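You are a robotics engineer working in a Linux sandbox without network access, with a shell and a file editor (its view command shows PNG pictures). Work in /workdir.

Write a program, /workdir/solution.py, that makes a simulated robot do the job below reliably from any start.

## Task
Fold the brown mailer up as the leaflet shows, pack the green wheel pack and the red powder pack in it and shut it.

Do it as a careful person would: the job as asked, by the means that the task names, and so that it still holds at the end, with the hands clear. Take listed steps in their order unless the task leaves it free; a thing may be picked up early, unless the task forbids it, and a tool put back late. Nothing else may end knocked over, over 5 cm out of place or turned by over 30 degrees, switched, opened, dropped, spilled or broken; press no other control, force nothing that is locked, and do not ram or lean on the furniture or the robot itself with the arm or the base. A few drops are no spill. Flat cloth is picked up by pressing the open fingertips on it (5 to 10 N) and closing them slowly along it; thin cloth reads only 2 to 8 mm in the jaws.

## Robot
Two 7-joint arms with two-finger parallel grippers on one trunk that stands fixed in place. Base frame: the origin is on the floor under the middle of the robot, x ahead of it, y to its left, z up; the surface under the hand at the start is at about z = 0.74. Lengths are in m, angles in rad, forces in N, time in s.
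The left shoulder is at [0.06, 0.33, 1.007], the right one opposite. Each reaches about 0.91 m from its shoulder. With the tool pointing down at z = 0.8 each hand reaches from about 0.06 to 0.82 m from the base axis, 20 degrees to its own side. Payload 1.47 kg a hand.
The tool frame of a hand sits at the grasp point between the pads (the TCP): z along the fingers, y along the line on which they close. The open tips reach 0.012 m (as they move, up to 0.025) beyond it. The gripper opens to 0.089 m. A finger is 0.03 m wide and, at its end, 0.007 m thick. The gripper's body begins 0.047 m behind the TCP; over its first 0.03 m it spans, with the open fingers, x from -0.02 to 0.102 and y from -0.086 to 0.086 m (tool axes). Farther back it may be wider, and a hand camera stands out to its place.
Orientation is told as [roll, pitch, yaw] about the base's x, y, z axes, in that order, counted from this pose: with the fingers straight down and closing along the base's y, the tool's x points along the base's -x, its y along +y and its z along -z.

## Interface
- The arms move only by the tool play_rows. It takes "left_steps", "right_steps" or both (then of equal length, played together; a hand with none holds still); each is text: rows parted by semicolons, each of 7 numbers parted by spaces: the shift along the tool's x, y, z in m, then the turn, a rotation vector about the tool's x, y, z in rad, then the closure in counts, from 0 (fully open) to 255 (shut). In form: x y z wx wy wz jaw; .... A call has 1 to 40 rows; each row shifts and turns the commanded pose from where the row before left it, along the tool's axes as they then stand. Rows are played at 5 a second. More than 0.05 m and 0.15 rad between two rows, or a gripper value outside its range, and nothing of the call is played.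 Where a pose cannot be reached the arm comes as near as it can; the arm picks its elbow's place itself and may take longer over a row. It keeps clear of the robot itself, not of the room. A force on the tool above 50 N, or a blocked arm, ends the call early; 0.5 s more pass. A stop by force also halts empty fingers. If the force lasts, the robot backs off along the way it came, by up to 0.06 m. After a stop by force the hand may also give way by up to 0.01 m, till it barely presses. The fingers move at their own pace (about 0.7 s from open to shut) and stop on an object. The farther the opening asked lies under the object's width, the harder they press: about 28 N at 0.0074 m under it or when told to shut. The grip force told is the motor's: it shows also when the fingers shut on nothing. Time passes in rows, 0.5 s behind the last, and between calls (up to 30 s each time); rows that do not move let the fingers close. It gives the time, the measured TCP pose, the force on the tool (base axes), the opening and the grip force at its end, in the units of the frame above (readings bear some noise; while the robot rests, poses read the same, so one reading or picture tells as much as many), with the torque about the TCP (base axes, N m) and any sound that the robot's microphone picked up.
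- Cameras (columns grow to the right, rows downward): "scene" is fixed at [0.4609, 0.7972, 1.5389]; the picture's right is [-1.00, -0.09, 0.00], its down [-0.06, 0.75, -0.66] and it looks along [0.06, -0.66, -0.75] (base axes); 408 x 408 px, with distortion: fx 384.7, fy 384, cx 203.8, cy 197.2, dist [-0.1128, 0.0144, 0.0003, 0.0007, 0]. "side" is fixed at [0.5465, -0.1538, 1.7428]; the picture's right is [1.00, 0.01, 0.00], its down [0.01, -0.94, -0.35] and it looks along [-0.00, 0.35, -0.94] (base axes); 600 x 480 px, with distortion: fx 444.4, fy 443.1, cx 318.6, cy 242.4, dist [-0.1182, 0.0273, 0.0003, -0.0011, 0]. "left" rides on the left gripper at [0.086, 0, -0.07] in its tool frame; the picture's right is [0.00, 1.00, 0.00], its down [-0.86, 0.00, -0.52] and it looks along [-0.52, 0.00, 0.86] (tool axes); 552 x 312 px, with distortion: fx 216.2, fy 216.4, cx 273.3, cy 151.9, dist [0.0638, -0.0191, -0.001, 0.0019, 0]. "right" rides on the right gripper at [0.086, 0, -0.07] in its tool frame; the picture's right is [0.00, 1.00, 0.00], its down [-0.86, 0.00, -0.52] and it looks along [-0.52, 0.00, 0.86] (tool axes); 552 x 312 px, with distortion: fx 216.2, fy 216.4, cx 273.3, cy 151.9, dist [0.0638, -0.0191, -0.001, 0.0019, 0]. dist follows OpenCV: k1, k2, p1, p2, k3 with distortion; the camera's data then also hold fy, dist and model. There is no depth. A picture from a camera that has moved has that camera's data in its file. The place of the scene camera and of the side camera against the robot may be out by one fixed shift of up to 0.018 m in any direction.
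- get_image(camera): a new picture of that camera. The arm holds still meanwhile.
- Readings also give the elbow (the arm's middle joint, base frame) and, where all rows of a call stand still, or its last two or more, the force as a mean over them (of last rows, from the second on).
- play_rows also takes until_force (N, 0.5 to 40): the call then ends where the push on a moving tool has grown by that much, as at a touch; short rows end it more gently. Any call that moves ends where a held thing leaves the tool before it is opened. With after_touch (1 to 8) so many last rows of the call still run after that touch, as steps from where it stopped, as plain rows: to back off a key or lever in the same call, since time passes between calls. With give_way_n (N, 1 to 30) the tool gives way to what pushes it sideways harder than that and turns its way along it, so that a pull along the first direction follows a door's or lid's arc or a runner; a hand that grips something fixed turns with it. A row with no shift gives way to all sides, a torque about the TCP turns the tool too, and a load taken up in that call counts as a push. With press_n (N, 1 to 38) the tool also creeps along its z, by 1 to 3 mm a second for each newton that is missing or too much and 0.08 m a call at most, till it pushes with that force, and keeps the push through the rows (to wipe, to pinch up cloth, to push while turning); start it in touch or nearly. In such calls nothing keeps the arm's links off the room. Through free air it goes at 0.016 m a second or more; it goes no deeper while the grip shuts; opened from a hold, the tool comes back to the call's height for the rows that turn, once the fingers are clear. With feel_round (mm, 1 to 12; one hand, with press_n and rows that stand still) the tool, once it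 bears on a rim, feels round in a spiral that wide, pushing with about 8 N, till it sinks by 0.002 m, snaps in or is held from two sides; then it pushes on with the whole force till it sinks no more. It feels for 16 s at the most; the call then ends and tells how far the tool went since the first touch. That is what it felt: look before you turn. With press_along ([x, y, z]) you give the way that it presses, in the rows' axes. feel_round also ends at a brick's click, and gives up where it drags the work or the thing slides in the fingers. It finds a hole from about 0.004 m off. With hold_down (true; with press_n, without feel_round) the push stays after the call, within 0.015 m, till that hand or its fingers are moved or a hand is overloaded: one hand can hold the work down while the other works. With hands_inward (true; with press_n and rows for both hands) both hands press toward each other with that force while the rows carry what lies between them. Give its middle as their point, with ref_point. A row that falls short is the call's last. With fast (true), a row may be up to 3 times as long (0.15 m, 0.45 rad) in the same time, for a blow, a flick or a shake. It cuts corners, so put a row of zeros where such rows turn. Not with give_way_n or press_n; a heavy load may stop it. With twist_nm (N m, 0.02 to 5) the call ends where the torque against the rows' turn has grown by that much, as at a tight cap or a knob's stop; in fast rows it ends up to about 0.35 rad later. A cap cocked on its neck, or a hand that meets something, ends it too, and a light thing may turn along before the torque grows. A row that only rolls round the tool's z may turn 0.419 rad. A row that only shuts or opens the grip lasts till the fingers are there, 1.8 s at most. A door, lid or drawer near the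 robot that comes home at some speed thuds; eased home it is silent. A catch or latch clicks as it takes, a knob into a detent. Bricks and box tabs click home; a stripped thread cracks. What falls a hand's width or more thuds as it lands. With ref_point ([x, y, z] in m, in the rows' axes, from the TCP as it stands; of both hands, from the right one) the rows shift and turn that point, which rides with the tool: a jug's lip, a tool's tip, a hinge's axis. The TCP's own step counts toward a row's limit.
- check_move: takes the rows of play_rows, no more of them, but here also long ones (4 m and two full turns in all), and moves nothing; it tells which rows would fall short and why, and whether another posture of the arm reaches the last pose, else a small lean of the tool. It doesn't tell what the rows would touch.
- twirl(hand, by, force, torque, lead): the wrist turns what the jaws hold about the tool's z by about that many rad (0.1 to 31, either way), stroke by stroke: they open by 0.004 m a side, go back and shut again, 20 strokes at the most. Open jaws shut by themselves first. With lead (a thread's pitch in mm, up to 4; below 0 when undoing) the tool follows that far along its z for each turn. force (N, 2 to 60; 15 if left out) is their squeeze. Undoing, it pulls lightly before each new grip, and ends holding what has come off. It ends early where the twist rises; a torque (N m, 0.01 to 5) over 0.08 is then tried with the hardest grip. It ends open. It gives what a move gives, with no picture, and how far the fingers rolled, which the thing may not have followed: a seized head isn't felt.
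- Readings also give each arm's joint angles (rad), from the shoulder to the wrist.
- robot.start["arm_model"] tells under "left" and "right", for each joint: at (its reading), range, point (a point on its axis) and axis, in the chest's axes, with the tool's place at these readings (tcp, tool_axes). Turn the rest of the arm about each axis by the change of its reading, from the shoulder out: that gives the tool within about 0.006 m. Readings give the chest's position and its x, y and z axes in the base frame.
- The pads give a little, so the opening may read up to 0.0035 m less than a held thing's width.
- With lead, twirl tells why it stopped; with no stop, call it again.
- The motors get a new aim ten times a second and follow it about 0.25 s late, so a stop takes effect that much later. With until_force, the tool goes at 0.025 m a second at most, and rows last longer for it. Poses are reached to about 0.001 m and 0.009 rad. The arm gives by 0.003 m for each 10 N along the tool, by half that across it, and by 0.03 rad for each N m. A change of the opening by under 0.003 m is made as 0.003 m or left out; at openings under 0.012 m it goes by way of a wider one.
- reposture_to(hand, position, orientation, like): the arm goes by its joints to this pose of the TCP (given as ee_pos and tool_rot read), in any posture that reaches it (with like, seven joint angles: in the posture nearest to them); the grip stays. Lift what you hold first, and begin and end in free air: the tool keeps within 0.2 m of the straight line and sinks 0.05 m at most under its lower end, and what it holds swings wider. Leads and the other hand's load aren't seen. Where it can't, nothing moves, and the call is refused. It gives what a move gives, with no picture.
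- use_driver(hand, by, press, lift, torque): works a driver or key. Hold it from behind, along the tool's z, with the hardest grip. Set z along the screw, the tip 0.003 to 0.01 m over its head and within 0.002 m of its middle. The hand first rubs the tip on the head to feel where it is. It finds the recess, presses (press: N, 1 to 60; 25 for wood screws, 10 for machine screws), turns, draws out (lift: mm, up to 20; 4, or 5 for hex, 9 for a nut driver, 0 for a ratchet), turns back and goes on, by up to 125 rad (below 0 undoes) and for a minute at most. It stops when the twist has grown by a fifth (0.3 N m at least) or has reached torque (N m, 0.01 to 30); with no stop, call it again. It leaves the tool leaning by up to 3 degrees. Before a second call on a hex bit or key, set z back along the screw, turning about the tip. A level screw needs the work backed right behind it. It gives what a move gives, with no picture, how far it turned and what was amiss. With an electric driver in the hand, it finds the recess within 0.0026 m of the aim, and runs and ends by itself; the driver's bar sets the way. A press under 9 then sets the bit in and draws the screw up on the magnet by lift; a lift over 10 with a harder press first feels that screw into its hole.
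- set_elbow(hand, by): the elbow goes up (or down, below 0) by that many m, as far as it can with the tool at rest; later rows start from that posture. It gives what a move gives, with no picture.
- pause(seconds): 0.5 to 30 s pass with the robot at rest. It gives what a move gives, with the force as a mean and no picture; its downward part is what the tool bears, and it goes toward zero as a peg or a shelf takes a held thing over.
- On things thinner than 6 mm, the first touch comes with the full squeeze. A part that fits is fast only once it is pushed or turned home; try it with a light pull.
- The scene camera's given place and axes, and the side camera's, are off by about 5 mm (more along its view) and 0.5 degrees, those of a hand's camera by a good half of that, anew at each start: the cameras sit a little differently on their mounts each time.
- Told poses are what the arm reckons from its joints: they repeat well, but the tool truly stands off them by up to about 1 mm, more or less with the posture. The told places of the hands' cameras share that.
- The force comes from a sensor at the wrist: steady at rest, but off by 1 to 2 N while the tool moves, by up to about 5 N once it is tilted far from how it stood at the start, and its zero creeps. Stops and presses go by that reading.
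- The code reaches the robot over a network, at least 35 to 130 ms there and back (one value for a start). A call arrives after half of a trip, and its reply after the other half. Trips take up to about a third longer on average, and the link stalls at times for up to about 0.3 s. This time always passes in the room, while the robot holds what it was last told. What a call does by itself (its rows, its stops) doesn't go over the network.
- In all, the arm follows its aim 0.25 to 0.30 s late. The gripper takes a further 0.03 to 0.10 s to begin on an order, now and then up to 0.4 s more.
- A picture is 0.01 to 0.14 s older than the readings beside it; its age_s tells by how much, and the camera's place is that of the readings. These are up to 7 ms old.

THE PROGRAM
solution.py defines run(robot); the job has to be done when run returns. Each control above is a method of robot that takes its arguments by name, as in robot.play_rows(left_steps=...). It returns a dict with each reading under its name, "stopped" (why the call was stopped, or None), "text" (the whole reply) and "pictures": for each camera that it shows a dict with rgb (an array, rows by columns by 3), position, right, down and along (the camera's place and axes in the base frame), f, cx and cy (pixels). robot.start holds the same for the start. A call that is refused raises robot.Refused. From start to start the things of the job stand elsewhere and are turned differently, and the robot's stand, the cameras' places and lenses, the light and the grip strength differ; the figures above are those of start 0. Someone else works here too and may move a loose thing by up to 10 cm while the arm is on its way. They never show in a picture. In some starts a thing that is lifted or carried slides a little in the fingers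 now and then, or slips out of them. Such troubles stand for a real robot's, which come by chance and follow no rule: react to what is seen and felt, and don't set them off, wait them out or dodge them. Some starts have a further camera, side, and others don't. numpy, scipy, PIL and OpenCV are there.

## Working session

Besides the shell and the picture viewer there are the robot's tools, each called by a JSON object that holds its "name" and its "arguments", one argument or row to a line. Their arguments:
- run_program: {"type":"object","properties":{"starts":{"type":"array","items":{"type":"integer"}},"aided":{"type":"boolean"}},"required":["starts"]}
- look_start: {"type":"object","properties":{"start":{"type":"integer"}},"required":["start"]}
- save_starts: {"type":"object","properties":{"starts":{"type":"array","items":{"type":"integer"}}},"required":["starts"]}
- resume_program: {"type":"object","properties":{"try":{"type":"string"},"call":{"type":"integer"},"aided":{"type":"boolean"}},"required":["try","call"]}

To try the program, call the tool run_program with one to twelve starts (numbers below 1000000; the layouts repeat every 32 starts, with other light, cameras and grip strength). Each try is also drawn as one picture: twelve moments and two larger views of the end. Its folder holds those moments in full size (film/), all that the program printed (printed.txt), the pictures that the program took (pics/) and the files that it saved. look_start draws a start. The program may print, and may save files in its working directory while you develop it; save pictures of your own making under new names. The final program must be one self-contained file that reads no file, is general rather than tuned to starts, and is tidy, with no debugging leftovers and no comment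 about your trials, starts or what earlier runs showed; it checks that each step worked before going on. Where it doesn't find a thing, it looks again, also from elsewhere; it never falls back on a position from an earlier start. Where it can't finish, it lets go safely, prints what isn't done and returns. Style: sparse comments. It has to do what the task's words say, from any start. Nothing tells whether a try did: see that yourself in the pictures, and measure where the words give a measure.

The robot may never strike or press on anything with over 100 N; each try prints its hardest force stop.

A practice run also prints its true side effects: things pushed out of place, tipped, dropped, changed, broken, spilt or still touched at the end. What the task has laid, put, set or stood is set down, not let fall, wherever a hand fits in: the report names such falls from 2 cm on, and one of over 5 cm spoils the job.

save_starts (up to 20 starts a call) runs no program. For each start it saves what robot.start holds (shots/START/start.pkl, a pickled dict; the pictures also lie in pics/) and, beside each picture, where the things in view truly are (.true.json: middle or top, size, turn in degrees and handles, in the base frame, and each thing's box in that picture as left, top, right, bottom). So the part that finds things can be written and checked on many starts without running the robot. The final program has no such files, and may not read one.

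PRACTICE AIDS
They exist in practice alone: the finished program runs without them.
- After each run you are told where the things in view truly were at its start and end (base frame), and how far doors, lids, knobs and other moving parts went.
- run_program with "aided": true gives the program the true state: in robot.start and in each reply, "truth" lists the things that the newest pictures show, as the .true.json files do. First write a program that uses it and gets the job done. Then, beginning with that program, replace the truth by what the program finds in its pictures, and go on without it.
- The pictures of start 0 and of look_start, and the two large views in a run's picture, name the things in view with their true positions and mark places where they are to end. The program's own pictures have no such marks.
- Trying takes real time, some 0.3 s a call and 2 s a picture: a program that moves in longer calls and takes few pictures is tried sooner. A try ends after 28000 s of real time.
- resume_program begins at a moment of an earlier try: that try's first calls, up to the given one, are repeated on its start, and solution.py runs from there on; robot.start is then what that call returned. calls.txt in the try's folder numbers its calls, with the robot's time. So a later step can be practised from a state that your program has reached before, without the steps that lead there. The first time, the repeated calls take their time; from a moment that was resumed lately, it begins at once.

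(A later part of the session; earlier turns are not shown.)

```bash
cd /workdir && cat src/f_job.py
```

```text
# ---------------------------------------------------------------- the job

WORK = Place(480, 0, -90)
CLOSING = Place(570, 0, -90)
SHOULDERS = {"left": vec(60, 330), "right": vec(60, -330)}
NOOKS = [((130, -55.3), (-130, 55.3)), ((-130, -55.3), (130, 55.3)), ((-130, -55.3), (72, 215)), ((130, -55.3), (-72, 215))]
PLACE_KEYS = ("x", "y", "yaw")


def elbow_room(points):
    """By how much both hands could be farther out, and nearer to the other arm, over these points of the table."""
    left, right = (np.linspace(SHOULDERS[h], points[h][:2], 20) for h in HANDS)
    return min(700 - norm(left[-1] - left[0]), 700 - norm(right[-1] - right[0]),
               np.linalg.norm(left[:, None] - right, axis=2).min() - 200)


def plan_stroke(start, goal):
    """A nook of the blank's outline for each hand, the axis along which they turn it, and the share of the way."""
    options, turn = [], wrap(goal.yaw - start.yaw)
    for pair in NOOKS + [pair[::-1] for pair in NOOKS]:
        nooks, axis = dict(zip(HANDS, np.array(pair))), int(turn * np.prod(pair[0]) < 0)
        span = abs(nooks["left"] - nooks["right"])
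        leverage = min(1, span[1 - axis] / span[axis])
        for share in (1, 0.8, 0.6, 0.4, 0.2):
            room = min(elbow_room({h: start.toward(goal, s).p(*(n + 12 * np.sign(n)), 0) for h, n in nooks.items()})
                       for s in np.linspace(0, share, 6))
            if room > 0 and abs(turn) * share < (85 if leverage > 0.5 else 12):
                options.append((share + room / 1000 + leverage / 3, nooks, np.eye(3)[axis], share))
    if not options:
        raise Trouble("the blank lies out of reach")
    return max(options, key=lambda option: option[0])[1:]


def in_the_way(points, pose):
    """Whether a hand that comes down to this pose would meet any of the points that stand off the table."""
    x, y, z = ((points[points[:, 2] > TABLE + 8] - pose.p) @ pose.R).T
    return np.any((abs(y) < pose.gap / 2 + ramp(-z, [-25, 20, 45], [16, 24, 52])) & (z < reach(pose.gap) + 8)
                  & (x > ramp(-z, [55, 65], [-28, -80])) & (x < ramp(-z, [40, 50], [28, 114])))


class Hand:
    """One hand, moved by poses in the mailer's frame as the right hand sees it."""

    def __init__(self, job, name):
        self.job, self.arms, self.name, self.holding = job, job.arms, name, None
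        self.mirror, self.flip = np.diag([SIDE[name], 1., 1.]), np.diag([1., SIDE[name], 1.])

    def direction(self, v):
        return self.job.box.R @ self.mirror @ v

    def world(self, pose):
        return Pose(self.job.box.o + self.direction(pose.p), self.direction(pose.R) @ self.flip, pose.gap)

    def pose(self):
        now, box = self.arms.pose(self.name), self.job.box
        return Pose(self.mirror @ box.local(now.p), self.mirror @ box.R.T @ now.R @ self.flip, self.arms.aim[self.name].gap)

    def opening(self):
        return self.arms.pose(self.name).gap

    def move(self, *poses, **options):
        return self.arms.move(self.name, *map(self.world, poses), **options)

    def push(self, poses, force, direction):
        self.move(*poses, **self.arms.pushing(self.name, force, self.direction(direction)))

    def shift(self, *by):
        self.arms.shift(self.name, self.direction(vec(*by)))

    def swing(self, pose, **posture):
        self.arms.swing(self.name, self.world(pose), **posture)

    def turn_to(self, pose):
        """From rest, turns the camera to the front, clear of the lid."""
        self.move(tip(ASIDE, REST.R))
        self.swing(pose, wrists=(-2.5,))

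    def touch(self, depth, force=2.5):
        return self.arms.touch(self.name, depth, force)

    def find_table(self, offset):
        """From 5 mm above, the height at which that point of the tips meets the table, if it lies under them."""
        return tip_of(self.pose(), offset)[2] if self.touch(8) else 0.7

    def rest(self):
        """Goes up and to where its camera overlooks the mailer."""
        self.holding = None
        now = self.pose()
        if norm(now.p - REST.p) < 15 and now.R[:, 0] @ REST.R[:, 0] > 0.99:
            return
        raised = shifted(now, UP * max(0, 170 - tip_of(now)[2]))
        if abs(self.arms.wrist(self.name) - 1.5) < 1.6 and norm(rotvec(now.R.T @ REST.R)) < 2:
            self.move(raised, REST)
        else:
            self.move(raised)
            self.swing(tip(ASIDE, facing(now.R[:, 0] * (1, 1, 0))), wrists=(self.arms.wrist(self.name),))
            self.swing(tip(ASIDE, REST.R))
            self.move(REST)

    def let_go(self):
        """Frees the fingers from what they grip, and lifts them."""
        if self.opening() > self.arms.aim[self.name].gap + 2:
            if self.holding == "pack":
                self.touch(200, 4)
            self.arms.grip(self.name, min(OPEN, self.opening() + 16))
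        self.holding = None
        self.shift(0, 0, max(0, 170 - tip_of(self.pose())[2]))

    def hold(self, hold):
        if self.holding is hold:
            return
        self.rest()
        x, y, z = hold.point
        self.swing(tip((x / 2 + 45, y, 150), hold.R))
        self.move(*(tip((x, y, height), hold.R, hold.gap) for height in (max(100, z + 30), z + 11)))
        self.arms.hold_down(self.name, hold.force)
        self.holding = hold


class Job:
    def __init__(self, robot):
        self.robot, self.arms = robot, Arms(robot)
        self.left, self.right = self.hands = [Hand(self, name) for name in HANDS]
        self.state, self.colours, self.packs = defaultdict(float), {}, {}

    @property
    def box(self):
        return Place(*(self.state[k] for k in PLACE_KEYS))

    def other(self, hand):
        return self.left if hand is self.right else self.right

    # Looking

    def view(self, name):
        picture = self.robot.get_image(camera=name)["pictures"][name]
        hidden = [part for h in HANDS for part in arm_solids(self.arms.pose(h), self.arms.elbow(h))]
        view = View(picture, name, hidden, self.colours.get(name))
        self.colours[name] = view.table_colour
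        return view

    def refined(self, views, state, changed):
        state = state.copy()
        for name, angles in changed.items():
            state[name] = scan(views, state, name, angles)
        folds = {name: 10 if name in changed else 3 for name in PANELS if state[name] > 5 or name in changed}
        return fit(views, state, {"x": 10, "y": 10, "yaw": 4, **folds})

    def look(self, *hands, changed=None):
        """Brings the mailer's place and folds up to date. changed gives the angles that a fold may now have."""
        hands, changed = hands or [hand for hand in self.hands if not hand.holding], changed or {}
        views = [self.view(hand.name) for hand in hands]
        state = self.refined(views, self.state, changed)
        share, count = agreement(views, state)
        if share < 0.6 or count < 30:
            places = search(views, self.state, vec(*(self.state[k] for k in PLACE_KEYS)), 130, 45)
            state = max([state] + [self.refined(views, s, changed) for s in places], key=lambda s: agreement(views, s)[1])
            share, count = agreement(views, state)
        if share < 0.4 or count < 20:
            raise Trouble("the mailer is not seen")
        before, self.state = self.box, state
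        if norm(self.box.o - before.o) > 20 and any(hand.holding not in (None, "pack") for hand in self.hands):
            raise Trouble("the mailer has moved")
        return views

    def check(self, name, low, high=200):
        if not low <= self.state[name] <= high:
            raise Trouble(f"the {name if isinstance(name, str) else ' '.join(name)} stands at {self.state[name]:.0f} degrees")

    def review(self, folds):
        """Finds out how the mailer and these folds stand, from other places if need be."""
        for hand in self.hands:
            hand.rest()
        for by in ((0, 0, 0), (30, -90, 60), (70, 50, 90)):
            self.arms.play({hand.name: [hand.world(shifted(REST, by))] for hand in self.hands})
            try:
                return self.look(changed={name: range(0, 111, 5) for name in folds})
            except Trouble:
                continue
        raise Trouble("the mailer is not seen")

    def overlook(self, middle, camera, height):
        """Poses for both hands beside a point of the table."""
        return {h: tip(middle + (0, -140 * s, height), facing((cs(camera), s * sn(camera), 0))) for h, s in SIDE.items()}

    def survey(self):
        """Finds the blank, and from several sides of it how the cameras sit on the hands."""
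        middle, self.state = vec(540, 40, TABLE), defaultdict(float)
        for name in sorted(HANDS, key=lambda h: self.arms.pose(h).p[1] * SIDE[h]):
            self.arms.swing(name, self.overlook(middle, -135, 230)[name])
        for offset in (0, 150, -150):
            self.arms.play({h: [pose] for h, pose in self.overlook(middle + offset * Y, -135, 230).items()})
            views = [self.view(h) for h in HANDS]
            found = [fit(views, s, dict(x=30, y=30, yaw=15)) for s in search(views, self.state, vec(560, 50, 0), 280, 180)]
            self.state = max(found, key=lambda s: coverage(views, s))
            if coverage(views, self.state) > 0.8 * sum((view.evidence > 0).sum() for view in views) > 4000:
                break
        else:
            raise Trouble("the blank is not seen")
        middle = np.clip(self.box.p(0, 50, 0), (480, -100, 0), (590, 150, TABLE))
        for camera, height in ((-90, 170), (-35, 170), (30, 200)):
            self.arms.play({h: [pose] for h, pose in self.overlook(middle, camera, height).items()})
            views += [self.view(h) for h in HANDS]
        mounts = {(h, i): 3 if i < 3 else 0.35 for h in HANDS for i in range(6)}
        self.state = fit(views, self.state, {"x": 30, "y": 30, "yaw": 10, **mounts}, (16, 10, 6, 4, 3, 3, 2, 2))
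        for name in HANDS:
            self.packs[name] = self.best_pack(views, name)
        if agreement(views, self.state)[0] < 0.7:
            raise Trouble("the pictures of the blank do not agree")

    def best_pack(self, views, name):
        return max((find_pack(v, self.state, PACKS[name]) for v in views if v.hand == name), key=lambda f: f[1])[0]

    # Setting out

    def locate_pack(self, name):
        """Looks for the hand's pack from above: where it was last, then all over its side of the table."""
        spots = [(x, -SIDE[name] * y) for y in (310, 130) for x in (500, 670)]
        for x, y in ([self.packs[name].o[:2]] if self.packs.get(name) else []) + spots:
            height = 250 if abs(y - self.box.o[1]) < 260 else 180
            self.arms.swing(name, tip((np.clip(x - 50, 380, 620), y, TABLE + height), facing(-X)))
            self.packs[name] = find_pack(self.view(name), self.state, PACKS[name])[0]
            if self.packs[name]:
                return
        raise Trouble(f"the {PACKS[name].name} is not seen")

    def room(self, point, places):
        """How far a point of the table is from the blank, wherever of these places it lies."""
        rim = rim_points(defaultdict(float))[::4] * (1, 1, 0)
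        return min(np.linalg.norm(rim - place.local(point) * (1, 1, 0), axis=1).min() for place in places)

    def clear_table(self):
        """Moves the packs out of the blank's way."""
        way = [self.box.toward(WORK, s) for s in np.linspace(0, 1, 16)]
        for name, hand in zip(HANDS, self.hands):
            if not self.packs[name]:
                self.locate_pack(name)
            spot = self.packs[name].o
            if self.room(spot, way[1:]) < 62 or self.room(spot, [WORK]) < 85:
                spots = [vec(x, -SIDE[name] * y, TABLE) for x in range(470, 700, 20) for y in range(240, 460, 20)]
                self.take_pack(hand)
                self.park_pack(hand, min(spots, key=lambda p: norm(p - spot) + 20 * max(0, 95 - self.room(p, way))))

    def place_blank(self):
        """Cages the blank between two fingertips and slides it to where both hands can work on it."""
        for _ in range(10):
            self.look_over()
            self.clear_table()
            start = self.box
            if norm(start.o - WORK.o) < 8 and abs(wrap(start.yaw - WORK.yaw)) < 3:
                return
            nooks, axis, share = plan_stroke(start, WORK)
            halfway = start.toward(WORK, share / 2)

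            def seat(name, place, clear, z):
                """The fingers push with a narrow side, since the broad ones ride up on the card."""
                point = nooks[name] + np.sign(nooks[name]) * (6 + 9 * axis[:2] + clear)
                ahead = halfway.v(*axis)[:2] @ (halfway.p(*nooks[name], 0)[:2] - SHOULDERS[name])
                return tip(place.p(*point, z), place.R @ facing(axis if ahead > 0 else -axis))

            for name in sorted(HANDS, key=lambda h: (seat(h, start, 0, 0).p - self.arms.aim[h].p)[1] * SIDE[h]):
                self.arms.swing(name, seat(name, start, 6, 120))
            self.look()
            if norm(self.box.o - start.o) > 10:
                continue
            start, level = self.box, {}
            self.arms.play({h: [seat(h, start, 6, 60), seat(h, start, 6, 6)] for h in HANDS})
            for name in HANDS:
                felt = self.arms.touch(name, 9)
                level[name] = min(1.2, tip_of(self.arms.aim[name])[2] - TABLE) if felt else 1.5
            self.arms.play({h: [seat(h, start.toward(WORK, s), 1, level[h]) for s in np.linspace(0, share, 25)] for h in HANDS})
            end = start.toward(WORK, share)
            self.arms.play({h: [seat(h, end, 6, level[h] + 1), seat(h, end, 6, 150)] for h in HANDS})
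            self.state.update(x=end.o[0], y=end.o[1], yaw=end.yaw)
        raise Trouble("the blank does not come to its place")

    def look_over(self):
        middle = np.clip(self.box.p(0, 30, 0), (480, -100, 0), (590, 150, TABLE))
        poses = self.overlook(middle, -90, 190)
        for name in sorted(HANDS, key=lambda h: (poses[h].p - self.arms.aim[h].p)[1] * SIDE[h]):
            self.arms.swing(name, poses[name])
        views = self.look()
        for name in HANDS:
            self.packs[name] = self.best_pack(views, name) or self.packs[name]

    def set_out(self):
        self.survey()
        self.place_blank()

    # Folding the tray

    def pry(self, hand, outward, edge, length, top, force):
        """Lifts a panel's edge off the table and gets the pad under it."""
        corner = (-14, 25, 0)
        if edge[2] > 20:
            return hand.move(*(pad(outward, edge + 12 * outward + z * UP, 30, up=9) for z in (60, 0)))
        hand.move(*(pad(outward, edge + 5 * outward + z * UP, 6, 0, 5, 14) for z in (60, 5)))
        edge = edge + outward / 2 + (hand.find_table(corner) - 0.7) * UP
        hand.push([pad(outward, edge, 6, 0, 5, 14)] * 5, 0.8 * force, -outward)
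        way = pry_path(outward, tip_of(hand.pose(), corner), length, top)
        hand.push(way[:18], force, -outward)
        crept = hand.pose().p - way[17].p
< truncated lines 305-409 >
...lean, 30), ears_pose(top, lean, 30))
        hand.move(*[ears_pose(top, lean, 0)] * 4)
        hand.holding = "ears"
        if not 1 < hand.opening() < 5:
            raise Trouble("the ears are not gripped")
        way = [ears_pose(top + share * (6 - top), lean + share * (9 - lean), 0) for share in steps(0.1, 0.1, 1)]
        z, lean = 6, 9
        for corrections_left in (3, 2, 1, 0):
            height = tip_of(hand.pose())[2]
            hand.move(*way, *[ears_pose(z, lean, 0)] * 2)
            for wall in ("front", "back"):
                self.state[wall] = min(90, self.state[wall] + 1.13 * (height - tip_of(hand.pose())[2]))
            self.look(changed={wall: [self.state[wall]] for wall in ("front", "back")})
            front, back = self.state["front"], self.state["back"]
            if min(front, back) > 84.5 or front > 87 or not corrections_left:
                break
            # Leaning the wrist forward favours the front wall, and rocking it frees ears that stick.
            more = np.clip(2.5 * (back - front), 0, 20 - lean)
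            z, lean = z - np.clip(min(87 - (front + back) / 2, 88.5 - front) - more / 4, 0, 2), lean + more
            way = [ears_pose(z, lean + rock, 0) for rock in (-3, -3, 0)]
        # Past upright, the front wall gets under the side wall's top. A lighter push keeps it from creeping there.
        hand.shift(0, 0, max(0, tip_of(hand.pose())[2] - 1.5 - z))
        self.check("front", 78, 90.5)

    def release_ears(self, hand):
        hand.move(*[ears_pose(9, 9, 24)] * 3, ears_pose(90, 9, 24))
        hand.rest()

    def roll_wall(self, hand, clicks):
        """Rolls the inner wall over the ears, squeezes it against the outer one and wrings it down."""
        hand.turn_to(lead(225, 150, 8, 66, -22))
        if self.state[hand.name, "inner"] < 30:
            hand.move(lead(225, 56, 8, 66, -22), *map(upright_pose, steps(30, 4, 90)), *map(roll_pose, steps(5, 5, 95)))
        else:
            outer = min(55, self.state[hand.name, "outer"])
            start = curled_pose(outer, 86, 9)
            hand.move(*[shifted(start, -90 * start.R[:, 2])] * 2, start,
                      *(curled_pose(angle, 86) for angle in steps(outer, 5, 90)), *(curled_pose(90, gap) for gap in (78, 70, 64)))
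        hand.move(*map(roll_pose, steps(100, 5, 180)), *[lead(78, 14, 3, 4)] * 3)
        self.state.update({(hand.name, "outer"): 90, (hand.name, "top"): 80, (hand.name, "inner"): 100})
        thickness = hand.opening()
        if thickness < 14:
            for out in (-3, -7, -10, -13, -16):
                if self.arms.clicks < clicks:
                    hand.move(lead(78, 8, out + 3, 4), *[lead(78, 8, out, 4)] * 2)
            hand.move(*[lead(78, 11, 0, 4)] * 2)
        hand.move(*[lead(62, 14, 0, 36)] * 3, lead(62, 80, 0, 36), *[lead(80, 80, 0, 0)] * 2, lead(80, 73, 0, 0))
        if thickness < 14:
            hand.touch(14, 18)
        hand.rest()

    def look_at_side(self, hand):
        """A side wall that has not latched springs back with its inner wall curled."""
        outer, top, inner = ((hand.name, part) for part in ("outer", "top", "inner"))
        self.look(changed={outer: range(0, 91, 10)})
        if self.state[outer] < 80 and self.state[inner] > 30:
            self.state.update({top: 44, inner: 63})
            self.look(changed={outer: range(0, 91, 5)})
        self.check(outer, 80)

    def latch_wall(self, hand, clicks):
        """Presses on the side wall until so many tabs have been heard to click into the floor."""
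        for hold in (None, HOLD_WALL, HOLD_WALL._replace(point=(84, -30, 65), force=24),
                     HOLD_WALL._replace(point=(87, 12, 65), force=28)):
            if hold:
                hand.hold(hold)
            for each in self.hands:
                each.rest()
            self.look_at_side(hand)
            if self.arms.clicks >= clicks:
                return
        raise Trouble(f"the {hand.name} wall's tabs have not clicked")

    def roll_right_wall(self):
        if self.state["right", "outer"] < 80:
            for hand in self.hands:
                hand.rest()
            self.look(changed={"front": [77], "back": [75]})
            self.hold_ears(self.left)
            self.roll_wall(self.right, 2)
            self.release_ears(self.left)
        self.latch_wall(self.right, 2)

    def roll_left_wall(self):
        if self.state["left", "outer"] < 80:
            self.right.hold(HOLD_WALL)
            self.roll_wall(self.left, 4)
        self.latch_wall(self.left, 4)

    # Packing

    def grasp_pose(self, name, yaw, z, gap):
        toward = vec(cs(yaw), sn(yaw), 0)
        R = rot(np.cross(UP, toward), PACK_LEAN) @ facing(toward)
        return tip(self.packs[name].o + z * UP, R, PACKS[name].width)._replace(gap=gap)

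    def grasp_yaw(self, name):
        """Of the two ways to take a pack across, the one in reach that keeps the hand clear of mailer and wall."""
        def room(yaw):
            pose = self.grasp_pose(name, yaw, 7, 0)
            camera = pose.p + pose.R @ (104, 0, -60)
            return (min(120, np.linalg.norm(rim - camera, axis=1).min(), camera[1] + 560)
                    - 20 * self.arms.chains[name].posture(shifted(pose, 110 * UP))[1] - 10 * cs(yaw))

        rim = rim_points(self.state)
        yaws = [yaw for yaw in self.packs[name].yaw + vec(0, 180)
                if not any(in_the_way(rim, self.grasp_pose(name, yaw, z, 80)) for z in (7, 60, 120))]
        return max(yaws, key=room) if yaws else None

    def take_pack(self, hand):
        name, pack = hand.name, PACKS[hand.name]
        for _ in range(5):
            self.locate_pack(name)
            expected, yaw = self.packs[name], self.grasp_yaw(name)
            if yaw is None:
                hand.rest()
                away = self.box.local(expected.o) * (1, 1, 0)
                self.slide_tray(self.other(hand), Place(*(self.box.o - self.box.R @ away * 65 / norm(away))[:2], self.box.yaw))
                continue
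            self.arms.swing(name, self.grasp_pose(name, yaw, 165 if self.state["back"] > 45 else 130, 80))
            self.arms.move(name, self.grasp_pose(name, yaw, 55, 80))
            seen = find_pack(self.view(name), self.state, pack)[0]
            self.packs[name] = seen or expected
            if seen and norm(seen.o - expected.o) < 15 and abs(wrap(seen.yaw - expected.yaw)) < 15:
                yaw += wrap(seen.yaw - expected.yaw)
                self.arms.move(name, self.grasp_pose(name, yaw, 35, 80))
                if not self.arms.move(name, self.grasp_pose(name, yaw, 7, 80), until_force=8):
                    self.arms.grip(name, 0)
                    if abs(hand.opening() - pack.width) < 4:
                        hand.holding = "pack"
                        return
                    self.arms.grip(name, 80)
            hand.shift(0, 0, 120)
        raise Trouble(f"the {pack.name} cannot be gripped")

    def check_held(self, hand):
        if abs(hand.opening() - PACKS[hand.name].width) > 4:
            raise Trouble(f"the {PACKS[hand.name].name} slipped")

    def set_down(self, hand):
        """Lowers the held pack the last way and lets go of it."""
        self.check_held(hand)
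        hand.touch(16)
        self.arms.grip(hand.name, PACKS[hand.name].width + 10)
        hand.holding = None

    def park_pack(self, hand, spot):
        name, start = hand.name, self.arms.aim[hand.name]
        self.arms.move(name, shifted(start, 15 * UP), shifted(start, spot - self.packs[name].o + 15 * UP), step=20)
        self.packs[name] = Place(*spot[:2], self.packs[name].yaw)
        hand.shift(0, 0, -5)
        self.set_down(hand)
        hand.shift(0, 0, 130)

    def is_packed(self, hand):
        """Whether the other hand's camera, from between its open fingers, sees this hand's pack in the tray."""
        other = self.other(hand)
        other.move(*[REST._replace(gap=OPEN)] * 4)
        seen = find_pack(self.look(other)[0], self.state, PACKS[hand.name])[0]
        other.move(*[REST] * 4)
        return seen and np.all(abs(self.box.local(seen.o)[:2]) < (62, 32))

    def put_pack(self, hand):
        pack, aside = PACKS[hand.name], put_pose(PACKS[hand.name], 100, 0, 260)
        self.take_pack(hand)
        hand.shift(0, 0, 30)
        hand.shift(max(0, 280 - hand.pose().p[0]), 0, 50)
        self.check_held(hand)
        hand.swing(aside, wrists=(-2.5,))
        self.look(self.other(hand))
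        self.check_held(hand)
        hand.move(put_pose(pack, 105, 0))
        self.check_held(hand)
        if hand.move(put_pose(pack, 60, 0), put_pose(pack, 26, 0), until_force=6) and tip_of(hand.pose())[2] > 50:
            hand.move(put_pose(pack, 105, 0), aside, tip((300, -15, 100), tool(180, 0, PACK_LEAN)))
            raise Trouble(f"the {pack.name} met the tray's rim")
        self.set_down(hand)
        hand.move(*(put_pose(pack, z, pack.width + 10) for z in (30, 60, 100)))
        hand.rest()
        if not self.is_packed(hand):
            raise Trouble(f"the {pack.name} is not seen in the tray")

    def pack(self, hand):
        if not self.is_packed(hand):
            self.put_pack(hand)

    # Closing

    def pinch(self, hand):
        """Holds the tray by its front wall."""
        above = pinch_pose(100, 24, -85)
        hand.move(shifted(above, (110, 0, 40)), above, pinch_pose(85, 24), pinch_pose(48, 24), *[pinch_pose(48, 0)] * 4)
        hand.holding = "front"
        if not 1 < hand.opening() < 6:
            raise Trouble("the front wall is not gripped")

    def unpinch(self, hand):
        above = pinch_pose(100, 20, -85)
        hand.move(*[pinch_pose(48, 20)] * 3, pinch_pose(85, 20), above, shifted(above, (130, 0, 20)))
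        hand.rest()

    def fold_wing(self, hand):
        holder, start, name = self.other(hand), wing_pose(0, 14), (hand.name, "wing")
        self.look()
        self.pinch(holder)
        self.look()
        hand.move(shifted(start, (90, -50, 50)), shifted(start, (60, 0, 30)), start, *map(wing_pose, steps(0, 6, 156)))
        self.arms.wait(10)
        hand.move(*map(wing_pose, steps(146, -12, 74)))
        hand.shift(60, 0, 10)
        hand.shift(10, -90, 10)
        hand.rest()
        self.state[name] = 92
        self.look(changed={name: range(0, 111, 10)})
        self.check(name, 60)
        self.unpinch(holder)

    def slide_tray(self, hand, goal):
        self.look()
        self.pinch(hand)
        self.look()
        start, way = self.box, []
        for share in np.linspace(0, 1, 10):
            place = start.toward(goal, share)
            self.state.update(x=place.o[0], y=place.o[1], yaw=place.yaw)
            way.append(hand.world(pinch_pose(48, 0)))
        self.arms.move(hand.name, *way)
        self.unpinch(hand)
        self.look()
        if norm(self.box.o - goal.o) > 20:
            raise Trouble("the tray did not come along")

    def gently(self, hand, poses):
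        if hand.move(*poses, until_force=12):
            raise Trouble("the lid met something")

    def fold_tuck(self):
        """Lays the lid down, bends the tuck over the front wall and drives it on by its edge."""
        hand = self.left
        self.right.hold(HOLD_TRAY)
        self.look()
        lid = [heel(on_tuck(a, 3, ramp(a, [0, 40], [54, 40])) + (30, 0)) for a in steps(96, -4, 5)]
        hand.move(*(shifted(lid[0], by) for by in ((190, -120, 0), (150, 10, 10), (0, 10, 10))))
        self.gently(hand, lid)
        self.gently(hand, [heel((-91, 66)), heel((-93, 21))])
        self.gently(hand, map(tuck_edge_pose, steps(44, 4, 64, 2, 110, 4, 114, 3, 132)))
        self.arms.wait(8)
        self.gently(hand, [heel(point, 5) for point in ((-50, 78), (-75, 85), (-100, 95), (-105, 165))])
        hand.rest()
        self.state.update(lid=46, tuck=73)
        self.look(changed={"lid": range(0, 91, 5), "tuck": range(0, 111, 5)})
        self.check("tuck", 55)

    def shut_lid(self):
        """Squeezes the tuck toward the lid, lowers it behind the front wall and presses the lid home."""
        hand, start = self.left, squeeze_pose(38, 58)
        self.right.hold(HOLD_TRAY)
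        hand.move(shifted(start, 55 * UP))
        if self.state["lid"] < 68:
            self.gently(hand, [start] + [squeeze_pose(38, fold) for fold in steps(62, 4, 122) for _ in range(2)])
            self.gently(hand, [squeeze_pose(ajar, 122) for ajar in steps(36, -2, 24)])
            self.gently(hand, [squeeze_pose(24, fold) for fold in steps(112, -10, 82) for _ in range(2)])
        hand.move(*map(shut_pose, steps(24, -2, -2)), until_force=12)
        for hand in self.hands:
            hand.rest()
        self.state.update(lid=91, tuck=88)
        self.look(changed={"lid": range(0, 96, 5)})
        self.check("lid", 85)

    # The whole

    def plan(self):
        """The steps, each with the folds that it changes."""
        left, right = self.hands
        return [("set the blank out", self.set_out, None),
                ("raise the front wall", self.raise_front, ["front"]),
                ("raise the back wall", self.raise_back, ["back", "lid"]),
                *((f"fold the {hand.name} {wall} ear", partial(self.fold_ear, hand, wall), [])
                  for hand in self.hands for wall in ("back", "front")),
                ("raise the right side", partial(self.raise_flap, right, HOLD_FLOOR), [("right", "outer")]),
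                ("roll the right side", self.roll_right_wall, [("right", "outer"), "front", "back"]),
                ("raise the left side", partial(self.raise_flap, left, HOLD_WALL), [("left", "outer")]),
                ("roll the left side", self.roll_left_wall, [("left", "outer")]),
                *((f"pack the {PACKS[hand.name].name}", partial(self.pack, hand), []) for hand in (right, left)),
                ("slide the tray back", partial(self.slide_tray, right, CLOSING), []),
                *((f"fold the {hand.name} wing", partial(self.fold_wing, hand), [(hand.name, "wing")]) for hand in (right, left)),
                ("fold the tuck", self.fold_tuck, ["lid", "tuck"]),
                ("shut the lid", self.shut_lid, ["lid", "tuck"])]

    def let_go(self):
        """Lifts the working hand first, then the one that holds the mailer."""
        for hand in sorted(self.hands, key=lambda hand: hand.holding is not None):
            with suppress(Trouble, self.robot.Refused):
                hand.let_go()
                if self.state["front"] > 10:
                    hand.rest()

    def do(self, name, step, folds):
        """Carries out a step. If it fails, lets go, looks how things stand and tries again."""
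        for attempt in range(4):
            try:
                if attempt and folds is not None:
                    self.review(folds)
                step()
                return True
            except (Trouble, self.robot.Refused) as trouble:
                print(f"Could not {name}: {trouble}.")
                self.let_go()
        return False
```

```bash
cd /workdir && sed -n 300,425p src/f_job.py; cat src/g_run.py
```

```text
        edge = edge + outward / 2 + (hand.find_table(corner) - 0.7) * UP
        hand.push([pad(outward, edge, 6, 0, 5, 14)] * 5, 0.8 * force, -outward)
        way = pry_path(outward, tip_of(hand.pose(), corner), length, top)
        hand.push(way[:18], force, -outward)
        crept = hand.pose().p - way[17].p
        hand.push([shifted(pose, crept) for pose in way[18:]], 0.7 * force, -outward * cs(10) - UP * sn(10))

    def raise_front(self):
        hand = self.right
        self.left.hold(HOLD_MIDDLE)
        hand.rest()
        self.look()
        hand.swing(pad(-Y, (40, -125, 110), 6))
        self.pry(hand, -Y, 28 * X + on_panel(54, -Y, max(0, self.state["front"] - 2), 62.7), 66, 28, 5.5)
        self.look(hand, changed={"front": range(0, 71, 3)})
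        self.check("front", 14)
        hand.move(*map(front_pose, steps(30, 3, 60, 6, 126, 3, 135)))
        self.arms.wait(20)
        hand.move(*map(front_pose, steps(130, -10, 70)), pad(-Y, (58, -88, 100), 15))
        hand.rest()
        self.state["front"] = 77
        self.look(changed={"front": range(0, 111, 5)})
        self.check("front", 68)

    def lift_back(self):
        """Lifts the lid by its wing's far edge until the back wall stays well off the table."""
        hand, R = self.right, wing_tool(10)
        self.left.hold(HOLD_MIDDLE)
        hand.rest()
        self.look()
        hand.swing(tip((130, 180, 120), R))
        hand.move(*(tip((79.7, 218, z), R, 0, WING_CORNER) for z in (60, 5)))

        def push(poses, angle):
            hand.push(poses, 4, -WING_NORMAL * cs(angle) - UP * sn(angle))

        level = hand.find_table(WING_CORNER)
        push([tip((78, 213, level - 1), R, 0, WING_CORNER)] * 6, 0)
        edge = vec(*tip_of(hand.pose(), WING_CORNER)[:2], level)
        push([wing_edge_pose(edge, a, a, wing_tool(10, ramp(a, [3, 8], [0, 15]), ramp(a, [1, 8], [0, 32])), 0, 1)
              for a in steps(0.5, 0.75, 8)], 6)
        push([wing_edge_pose(edge, 8, 8, wing_tool(yaw, 15, 32), 0, 1.3) for yaw in (7, 4, 1, -2, -4)], 10)
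        hand.move(*(back_pose(edge, a, ramp(a, [8, 25], [8, 17])) for a in steps(9, 1, 20, 2, 44, 4, 48, 3, 66)))
        hand.move(*(back_pose(edge, a, 10, 8, -3) for a in steps(66, -6, 18)))
        self.left.rest()
        self.state["back"] = 30
        self.look(self.left, changed={"back": range(0, 61, 3), "lid": range(-8, 21, 4)})
        self.check("back", 15)

    def raise_back(self):
        hand = self.right
        if self.state["back"] < 12:
            self.lift_back()
        else:
            below = back_pose(WING_EDGE, min(18, self.state["back"] - 5), 0, 8, -3)
            hand.swing(tip((190, 130, 150), below.R))
            hand.move(tip((190, 230, 100), below.R), shifted(below, (40, 30, 0)), below)
        self.left.hold(HOLD_FLAP)
        hand.move(*(back_pose(WING_EDGE, a, 14, 8, 0) for a in steps(18, 3, 60, 4, 128)))
        self.arms.wait(20)
        hand.move(*(back_pose(WING_EDGE, a, 10, 8, 0) for a in steps(128, -8, 56)))
        hand.move(*(tip((190, y, 150), hand.pose().R) for y in (130, -60)))
        hand.rest()
        self.state["back"] = 77
        self.look(changed={"back": range(0, 111, 5), "lid": range(-8, 21, 4)})
        self.check("back", 66)

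    def fold_ear(self, hand, wall):
        name, end = (hand.name, wall + " ear"), 1 if wall == "back" else -1
        hand.rest()
        self.other(hand).hold(HOLD_FLOOR)
        self.look()
        fold = np.clip(self.state[wall], 72, 88)
        start = ear_pose(end, fold, 0, 14)
        # With the elbow turned in, the wrist stays bent, and the elbow does not wander toward the wall.
        hand.swing(shifted(start, (60, 0, 110)), twist=-1.3 if wall == "back" else 0)
        hand.move(shifted(start, (60, 0, 60)), start, *(ear_pose(end, fold, a) for a in steps(0, 6, 144)))
        self.arms.wait(10)
        hand.move(*(ear_pose(end, fold, a) for a in steps(134, -12, 74)))
        if wall == "back":
            hand.move(shifted(start, (45, -10, 40)), shifted(start, (60, 0, 110)))
            hand.swing(REST)
        else:
            hand.shift(50, 0, 60)
        hand.rest()
        self.state[name] = 85
        self.look(changed={name: range(0, 101, 10)})
        self.check(name, 35)
        self.state[name] = 85

    def raise_flap(self, hand, hold):
        name = hand.name, "outer"
        hand.rest()
        self.other(hand).hold(hold)
        self.look()
        hand.swing(pad(X, (225, 0, 130), 6))
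        self.pry(hand, X, on_panel(83.3, X, max(0, self.state[name] - 1), 131) - 14 * Y, 125, 30, 4)
        hand.move(*map(flap_pose, steps(15, 2, 45, 3, 93)))
        hand.move(pad(X, (130, 0, 105), 30), pad(X, (200, 0, 110), 20), pad(X, (250, 0, 150), 10))
        hand.rest()
        self.state[name] = 50
        self.look(changed={name: range(0, 91, 5)})
        self.check(name, 30)

    def hold_ears(self, hand):
        """Pinches the ends of both ears and pushes them down, which stands the long walls upright."""
        front, back = self.state["front"], self.state["back"]
        top, lean = 8 + (87 - (front + back) / 2) / 1.13, np.clip(2.7 * (front - back), 8, 21)
        hand.turn_to(shifted(ears_pose(150, lean, 0), 140 * X))
        hand.move(shifted(ears_pose(110, lean, 30), 70 * X), ears_pose(90, lean, 30), ears_pose(top, lean, 30))
        hand.move(*[ears_pose(top, lean, 0)] * 4)
        hand.holding = "ears"
        if not 1 < hand.opening() < 5:
            raise Trouble("the ears are not gripped")
        way = [ears_pose(top + share * (6 - top), lean + share * (9 - lean), 0) for share in steps(0.1, 0.1, 1)]
        z, lean = 6, 9
        for corrections_left in (3, 2, 1, 0):
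            height = tip_of(hand.pose())[2]
            hand.move(*way, *[ears_pose(z, lean, 0)] * 2)
            for wall in ("front", "back"):
                self.state[wall] = min(90, self.state[wall] + 1.13 * (height - tip_of(hand.pose())[2]))
            self.look(changed={wall: [self.state[wall]] for wall in ("front", "back")})
            front, back = self.state["front"], self.state["back"]
            if min(front, back) > 84.5 or front > 87 or not corrections_left:
                break
            # Leaning the wrist forward favours the front wall, and rocking it frees ears that stick.


def run(robot):
    job = Job(robot)
    plan = job.plan()
    while plan and job.do(*plan[0]):
        plan.pop(0)
    if plan:
        print("Not done: " + ", ".join(name for name, _, _ in plan) + ".")
    else:
        print("The mailer is folded, packed and shut.")
```

```bash
cd /workdir && cat src/a_base.py src/b_arms.py src/c_model.py
```

```text
"""Folds a roll-end tuck-top mailer from its flat blank, packs two packs in it and shuts it.

Lengths are in mm and angles in degrees. The mailer's own frame lies under the middle of
its floor, with x toward the right side wall, y toward the lid and z up.
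"""
from collections import defaultdict, namedtuple
from contextlib import suppress
from functools import partial

import cv2
import numpy as np
from numpy.lib.stride_tricks import sliding_window_view
from scipy.spatial.transform import Rotation

HANDS = ("left", "right")
SIDE = {"left": -1, "right": 1}
OTHER = {"left": "right", "right": "left"}
TABLE = 740.0
OPEN = 88.8
X, Y, UP = np.eye(3)

Pose = namedtuple("Pose", "p R gap")
ramp = np.interp


class Trouble(Exception):
    """A step did not work."""


def sn(a):
    return np.sin(np.radians(a))


def cs(a):
    return np.cos(np.radians(a))


def wrap(a):
    return (a + 180) % 360 - 180


def norm(v):
    return float(np.linalg.norm(v))


def vec(*values):
    return np.array(values, float)


def rot(axis, a):
    return cv2.Rodrigues(np.asarray(axis, float) * np.radians(a))[0]


def rotvec(R):
    return Rotation.from_matrix(R).as_rotvec()


def facing(direction):
    """Tool axes with the fingers down and the camera toward a level direction."""
    x = np.asarray(direction, float) / norm(direction)
    return np.column_stack([x, np.cross(-UP, x), -UP])


def shifted(pose, by):
    return pose._replace(p=pose.p + by)


def reach(gap):
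    """How far the fingertips stand beyond the TCP at this opening."""
    return np.sqrt(55 ** 2 - (gap / 2 - 9.3) ** 2) - 30


class Place:
    """A frame that lies on the table."""

    def __init__(self, x, y, yaw):
        self.o, self.yaw, self.R = vec(x, y, TABLE), yaw, rot(UP, yaw)

    def p(self, *point):
        return self.o + self.R @ vec(*point)

    def v(self, *direction):
        return self.R @ vec(*direction)

    def local(self, point):
        return (point - self.o) @ self.R

    def toward(self, goal, share):
        """The place that far along the way to goal, turning about the middle of the blank."""
        yaw = self.yaw + share * wrap(goal.yaw - self.yaw)
        o = self.p(0, 60, 0) * (1 - share) + goal.p(0, 60, 0) * share - rot(UP, yaw) @ (0, 60, 0)
        return Place(o[0], o[1], yaw)


# ---------------------------------------------------------------- the arms

HOME_AXES = np.diag([-1., 1., -1.])


class Chain:
    """An arm's kinematics, to choose the posture in which it takes a pose."""

    def __init__(self, start, hand):
        model, chest = start["arm_model"][hand], np.array(start["chest position"])
        self.zero, self.limits = np.array(model["at"]), np.array(model["range"])
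        self.points, self.tcp = (np.array(model["point"]) + chest) * 1000, (np.array(model["tcp"]) + chest) * 1000
        self.axes = [np.array(axis) / norm(axis) for axis in model["axis"]]
        self.tool = Rotation.from_matrix(np.array(model["tool_axes"]).T).as_matrix()

    def forward(self, joints):
        R, t, points, axes = np.eye(3), np.zeros(3), [], []
        for axis, point, change in zip(self.axes, self.points, joints - self.zero):
            points.append(R @ point + t)
            axes.append(R @ axis)
            turn = rot(axis, np.degrees(change))
            R, t = R @ turn, t + R @ (point - turn @ point)
        return R @ self.tcp + t, R @ self.tool, np.array(points), np.array(axes)

    def inverse(self, pose, joints):
        for _ in range(40):
            p, R, points, axes = self.forward(joints)
            error = np.r_[pose.p - p, 300 * cv2.Rodrigues(pose.R @ R.T)[0].ravel()]
            if norm(error) < 0.1:
                break
            J = np.vstack([np.cross(axes, p - points).T, 300 * axes.T])
            step = J.T @ np.linalg.solve(J @ J.T + 100 * np.eye(6), error)
            joints = np.clip(joints + step * min(1, 0.25 / abs(step).max()), *self.limits.T)
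        return joints, norm(error)

    def posture(self, pose, wrists=(-2, 0, 2), twist=0):
        """Joint angles with the elbow up and the upper arm twisted so, and what is then left of the way to the pose."""
        out = pose.p - self.points[0]
        results = []
        for wrist in wrists:
            joints = vec(np.arctan2(out[1], out[0]) * np.sign(self.axes[0][2]) - twist, 0.2, twist, 1.7, 0, 1.2, wrist)
            for _ in range(6):
                joints[2] += 0.7 * (twist - joints[2])
                joints, error = self.inverse(pose, joints)
            results.append((joints, error))
        return min(results, key=lambda r: r[1] + abs(r[0][2] - twist) + 0.3 * abs(r[0][4]) + 0.1 * abs(r[0][6]))


class Arms:
    """Moves by poses in the base frame."""

    def __init__(self, robot):
        self.robot, self.reply, self.clicks = robot, robot.start, 0
        self.chains = {hand: Chain(robot.start, hand) for hand in HANDS}
        self.aim = {hand: self.pose(hand) for hand in HANDS}

    def pose(self, hand):
        R = Rotation.from_euler("xyz", self.reply[hand + "_tool_rot"]).as_matrix() @ HOME_AXES
        return Pose(np.array(self.reply[hand + "_ee_pos"]) * 1000, R, self.reply[hand + "_grip_width"] * 1000)

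    def force(self, hand):
        return np.array(self.reply[hand + "_force"], float)

    def elbow(self, hand):
        return np.array(self.reply[hand + "_elbow"]) * 1000

    def wrist(self, hand):
        return self.reply[hand + "_joint angles"][6]

    def rows(self, hand, poses):
        before, rows = self.aim[hand], []
        for pose in poses:
            numbers = *(pose.p - before.p) @ before.R / 1000, *rotvec(before.R.T @ pose.R)
            closure = int(np.clip(round(255 * (1 - pose.gap / OPEN)), 0, 255))
            rows.append(" ".join(f"{v:.6f}" for v in numbers) + f" {closure}")
            before = pose
        return "; ".join(rows)

    def divided(self, hand, poses, step):
        before, way = self.aim[hand], []
        for pose in poses:
            turn = np.degrees(rotvec(before.R.T @ pose.R))
            n = max(1, int(np.ceil(max(norm(pose.p - before.p) / step, norm(turn) / 8.02) - 1e-6)))
            way += [Pose(before.p + (pose.p - before.p) * i / n, before.R @ rot(turn, i / n), pose.gap)
                    for i in range(1, n + 1)]
            before = pose
        return way

    def play(self, ways, step=40, **options):
        """Moves the hands through their poses. Tells whether they were stopped on the way."""
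        ways = {hand: self.divided(hand, poses, step) for hand, poses in ways.items()}
        length = max(map(len, ways.values()))
        ways = {hand: way + way[-1:] * (length - len(way)) for hand, way in ways.items()}
        for i in range(0, length, 40):
            self.reply = self.robot.play_rows(
                **{hand + "_steps": self.rows(hand, way[i:i + 40]) for hand, way in ways.items()}, **options)
            stopped, short = self.reply["stopped"], "short by" in self.reply["text"]
            self.clicks += self.reply["text"].count("click")
            for hand, way in ways.items():
                aim, now = way[i:i + 40][-1], self.pose(hand)
                if stopped or short or "press_n" in options:
                    aim = now._replace(gap=aim.gap)
                elif norm(self.force(hand)) < 1.5:
                    aim = Pose(aim.p + 0.4 * (now.p - aim.p), aim.R @ rot(np.degrees(rotvec(aim.R.T @ now.R)), 0.3),
                               aim.gap)
                self.aim[hand] = aim
            if stopped and "held thing" in stopped:
                done = max(min(range(i, min(length, i + 40)), key=lambda k: norm(way[k].p - self.aim[hand].p))
                           for hand, way in ways.items())
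                return self.play({hand: way[done:] for hand, way in ways.items()}, step, **options)
            if short:
                raise Trouble("a pose was out of reach")
            if stopped and "until_force" not in options:
                raise Trouble(f"the arm was stopped ({stopped})")
            if stopped:
                return True
        return False

    def move(self, hand, *poses, **options):
        return self.play({hand: poses}, **options)

    def shift(self, hand, by, **options):
        return self.move(hand, shifted(self.aim[hand], by), **options)

    def grip(self, hand, gap):
        self.move(hand, *[self.aim[hand]._replace(gap=gap)] * 3)

    def swing(self, hand, pose, **posture):
        """Goes to a pose in free air by the joints, so that the wrist may unwind."""
        joints, _ = self.chains[hand].posture(pose, **posture)
        angles = Rotation.from_matrix(pose.R @ HOME_AXES.T).as_euler("xyz")
        self.reply = self.robot.reposture_to(hand=hand, position=(pose.p / 1000).tolist(),
                                             orientation=angles.tolist(), like=joints.tolist())
        if self.reply["stopped"]:
            self.aim[hand] = self.pose(hand)._replace(gap=self.aim[hand].gap)
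            raise Trouble(f"the arm was stopped ({self.reply['stopped']})")
        self.aim[hand] = pose._replace(gap=self.aim[hand].gap)

    def touch(self, hand, depth, force=2.5):
        return self.shift(hand, -depth * UP, until_force=force, step=2)

    def pushing(self, hand, force, direction):
        return dict(press_n=force, press_along=(direction @ self.aim[hand].R).tolist())

    def hold_down(self, hand, force):
        """Presses straight down and keeps the push, with no load to the side."""
        unloaded = self.force(hand)
        if not self.touch(hand, 20):
            raise Trouble("nothing was felt under the hand")
        sideways = np.zeros(3)
        for rows in (7, 4, 4, 4):
            self.move(hand, *[shifted(self.aim[hand], sideways / 4)] * rows, hold_down=True,
                      **self.pushing(hand, force, -UP))
            sideways = (self.force(hand) - unloaded) * (1, 1, 0)
            if norm(sideways) < 1.5:
                break

    def wait(self, seconds):
        self.reply = self.robot.pause(seconds=seconds)


# ---------------------------------------------------------------- the mailer

Panel = namedtuple("Panel", "parent crease axis corners rim tangents")


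def panel(parent, crease, axis, outline):
    outline = np.array(outline, float)
    rim, tangents = [], []
    for a, b in zip(outline, np.roll(outline, -1, 0)):
        n = max(1, round(norm(b - a) / 6))
        rim += [a + (b - a) * (i + .5) / n for i in range(n)]
        tangents += [(*(b - a) / norm(b - a), 0)] * n

    def faces(points):
        return np.array([(x, y, z) for z in (-1.5, 1.5) for x, y in points])

    return Panel(parent, vec(*crease, 0), vec(*axis, 0), faces(outline), faces(rim), np.array(tangents * 2))


def blank():
    """The panels as they lie flat, each after the one that it hangs on."""
    def whole(half):
        return half + [(-x, y) for x, y in half[::-1]]

    corner = [(45.5 + 22 * cs(a), 256.5 + 22 * sn(a)) for a in (0, 22, 45, 68, 90)]
    panels = {"floor": panel(None, (0, 0), (1, 0), whole([(83.3, -54), (83.3, 54)])),
              "front": panel("floor", (0, -54), (-1, 0), whole([(81, -54), (81, -116.7), (10, -116.7), (6, -108)])),
              "back": panel("floor", (0, 54), (1, 0), whole([(81, 54), (81, 117)])),
              "lid": panel("back", (0, 117), (1, 0), whole([(72.5, 117), (72.5, 222)])),
              "tuck": panel("lid", (0, 222), (1, 0), whole([(67.5, 222)] + corner))}
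    ear = [(80, 58), (127, 58), (130, 61), (130, 98.7), (106, 112.8), (80, 114.7)]
    tabbed = [(153, 51.3), (214.3, 48.2), (214.3, 37), (217, 36), (217, 19), (214.3, 18)]
    sides = {"front ear": ("front", [(x, -y) for x, y in ear]),
             "back ear": ("back", ear),
             "wing": ("lid", [(72, 118.5), (87, 123.3), (101.5, 133), (114.6, 147.5), (125.7, 164.2), (125.7, 195.7), (72, 215)]),
             "outer": ("floor", [(83.3, -55.3), (146.3, -55.3), (146.3, 55.3), (83.3, 55.3)]),
             "top": ("outer", [(146.3, -51.5), (153, -51.5), (153, 51.5), (146.3, 51.5)]),
             "inner": ("top", [(x, -y) for x, y in tabbed] + tabbed[::-1])}
    for hand, s in SIDE.items():
        for name, (parent, outline) in sides.items():
            parent = (hand, parent) if parent in sides else parent
            panels[hand, name] = panel(parent, (s * outline[0][0], 0), (0, -s), [(s * x, y) for x, y in outline])
    return panels


PANELS = blank()


def panel_frames(state):
    """Where each panel's flat coordinates lie in the base frame; state holds the place and the folds."""
    frames = {None: (rot(UP, state["yaw"]), vec(state["x"], state["y"], TABLE + 1.5))}
    for name, part in PANELS.items():
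        R, t = frames[part.parent]
        fold = rot(part.axis, state[name])
        frames[name] = R @ fold, t + R @ (part.crease - fold @ part.crease)
    return [(part, *frames[name]) for name, part in PANELS.items()]


def rim_points(state, along=0):
    return np.vstack([(part.rim + along * part.tangents) @ R.T + t for part, R, t in panel_frames(state)])


def solids(state):
    return [part.corners @ R.T + t for part, R, t in panel_frames(state)]


def cuboid(x, y, z):
    return np.array([(a, b, c) for a in x for b in y for c in z], float)
```

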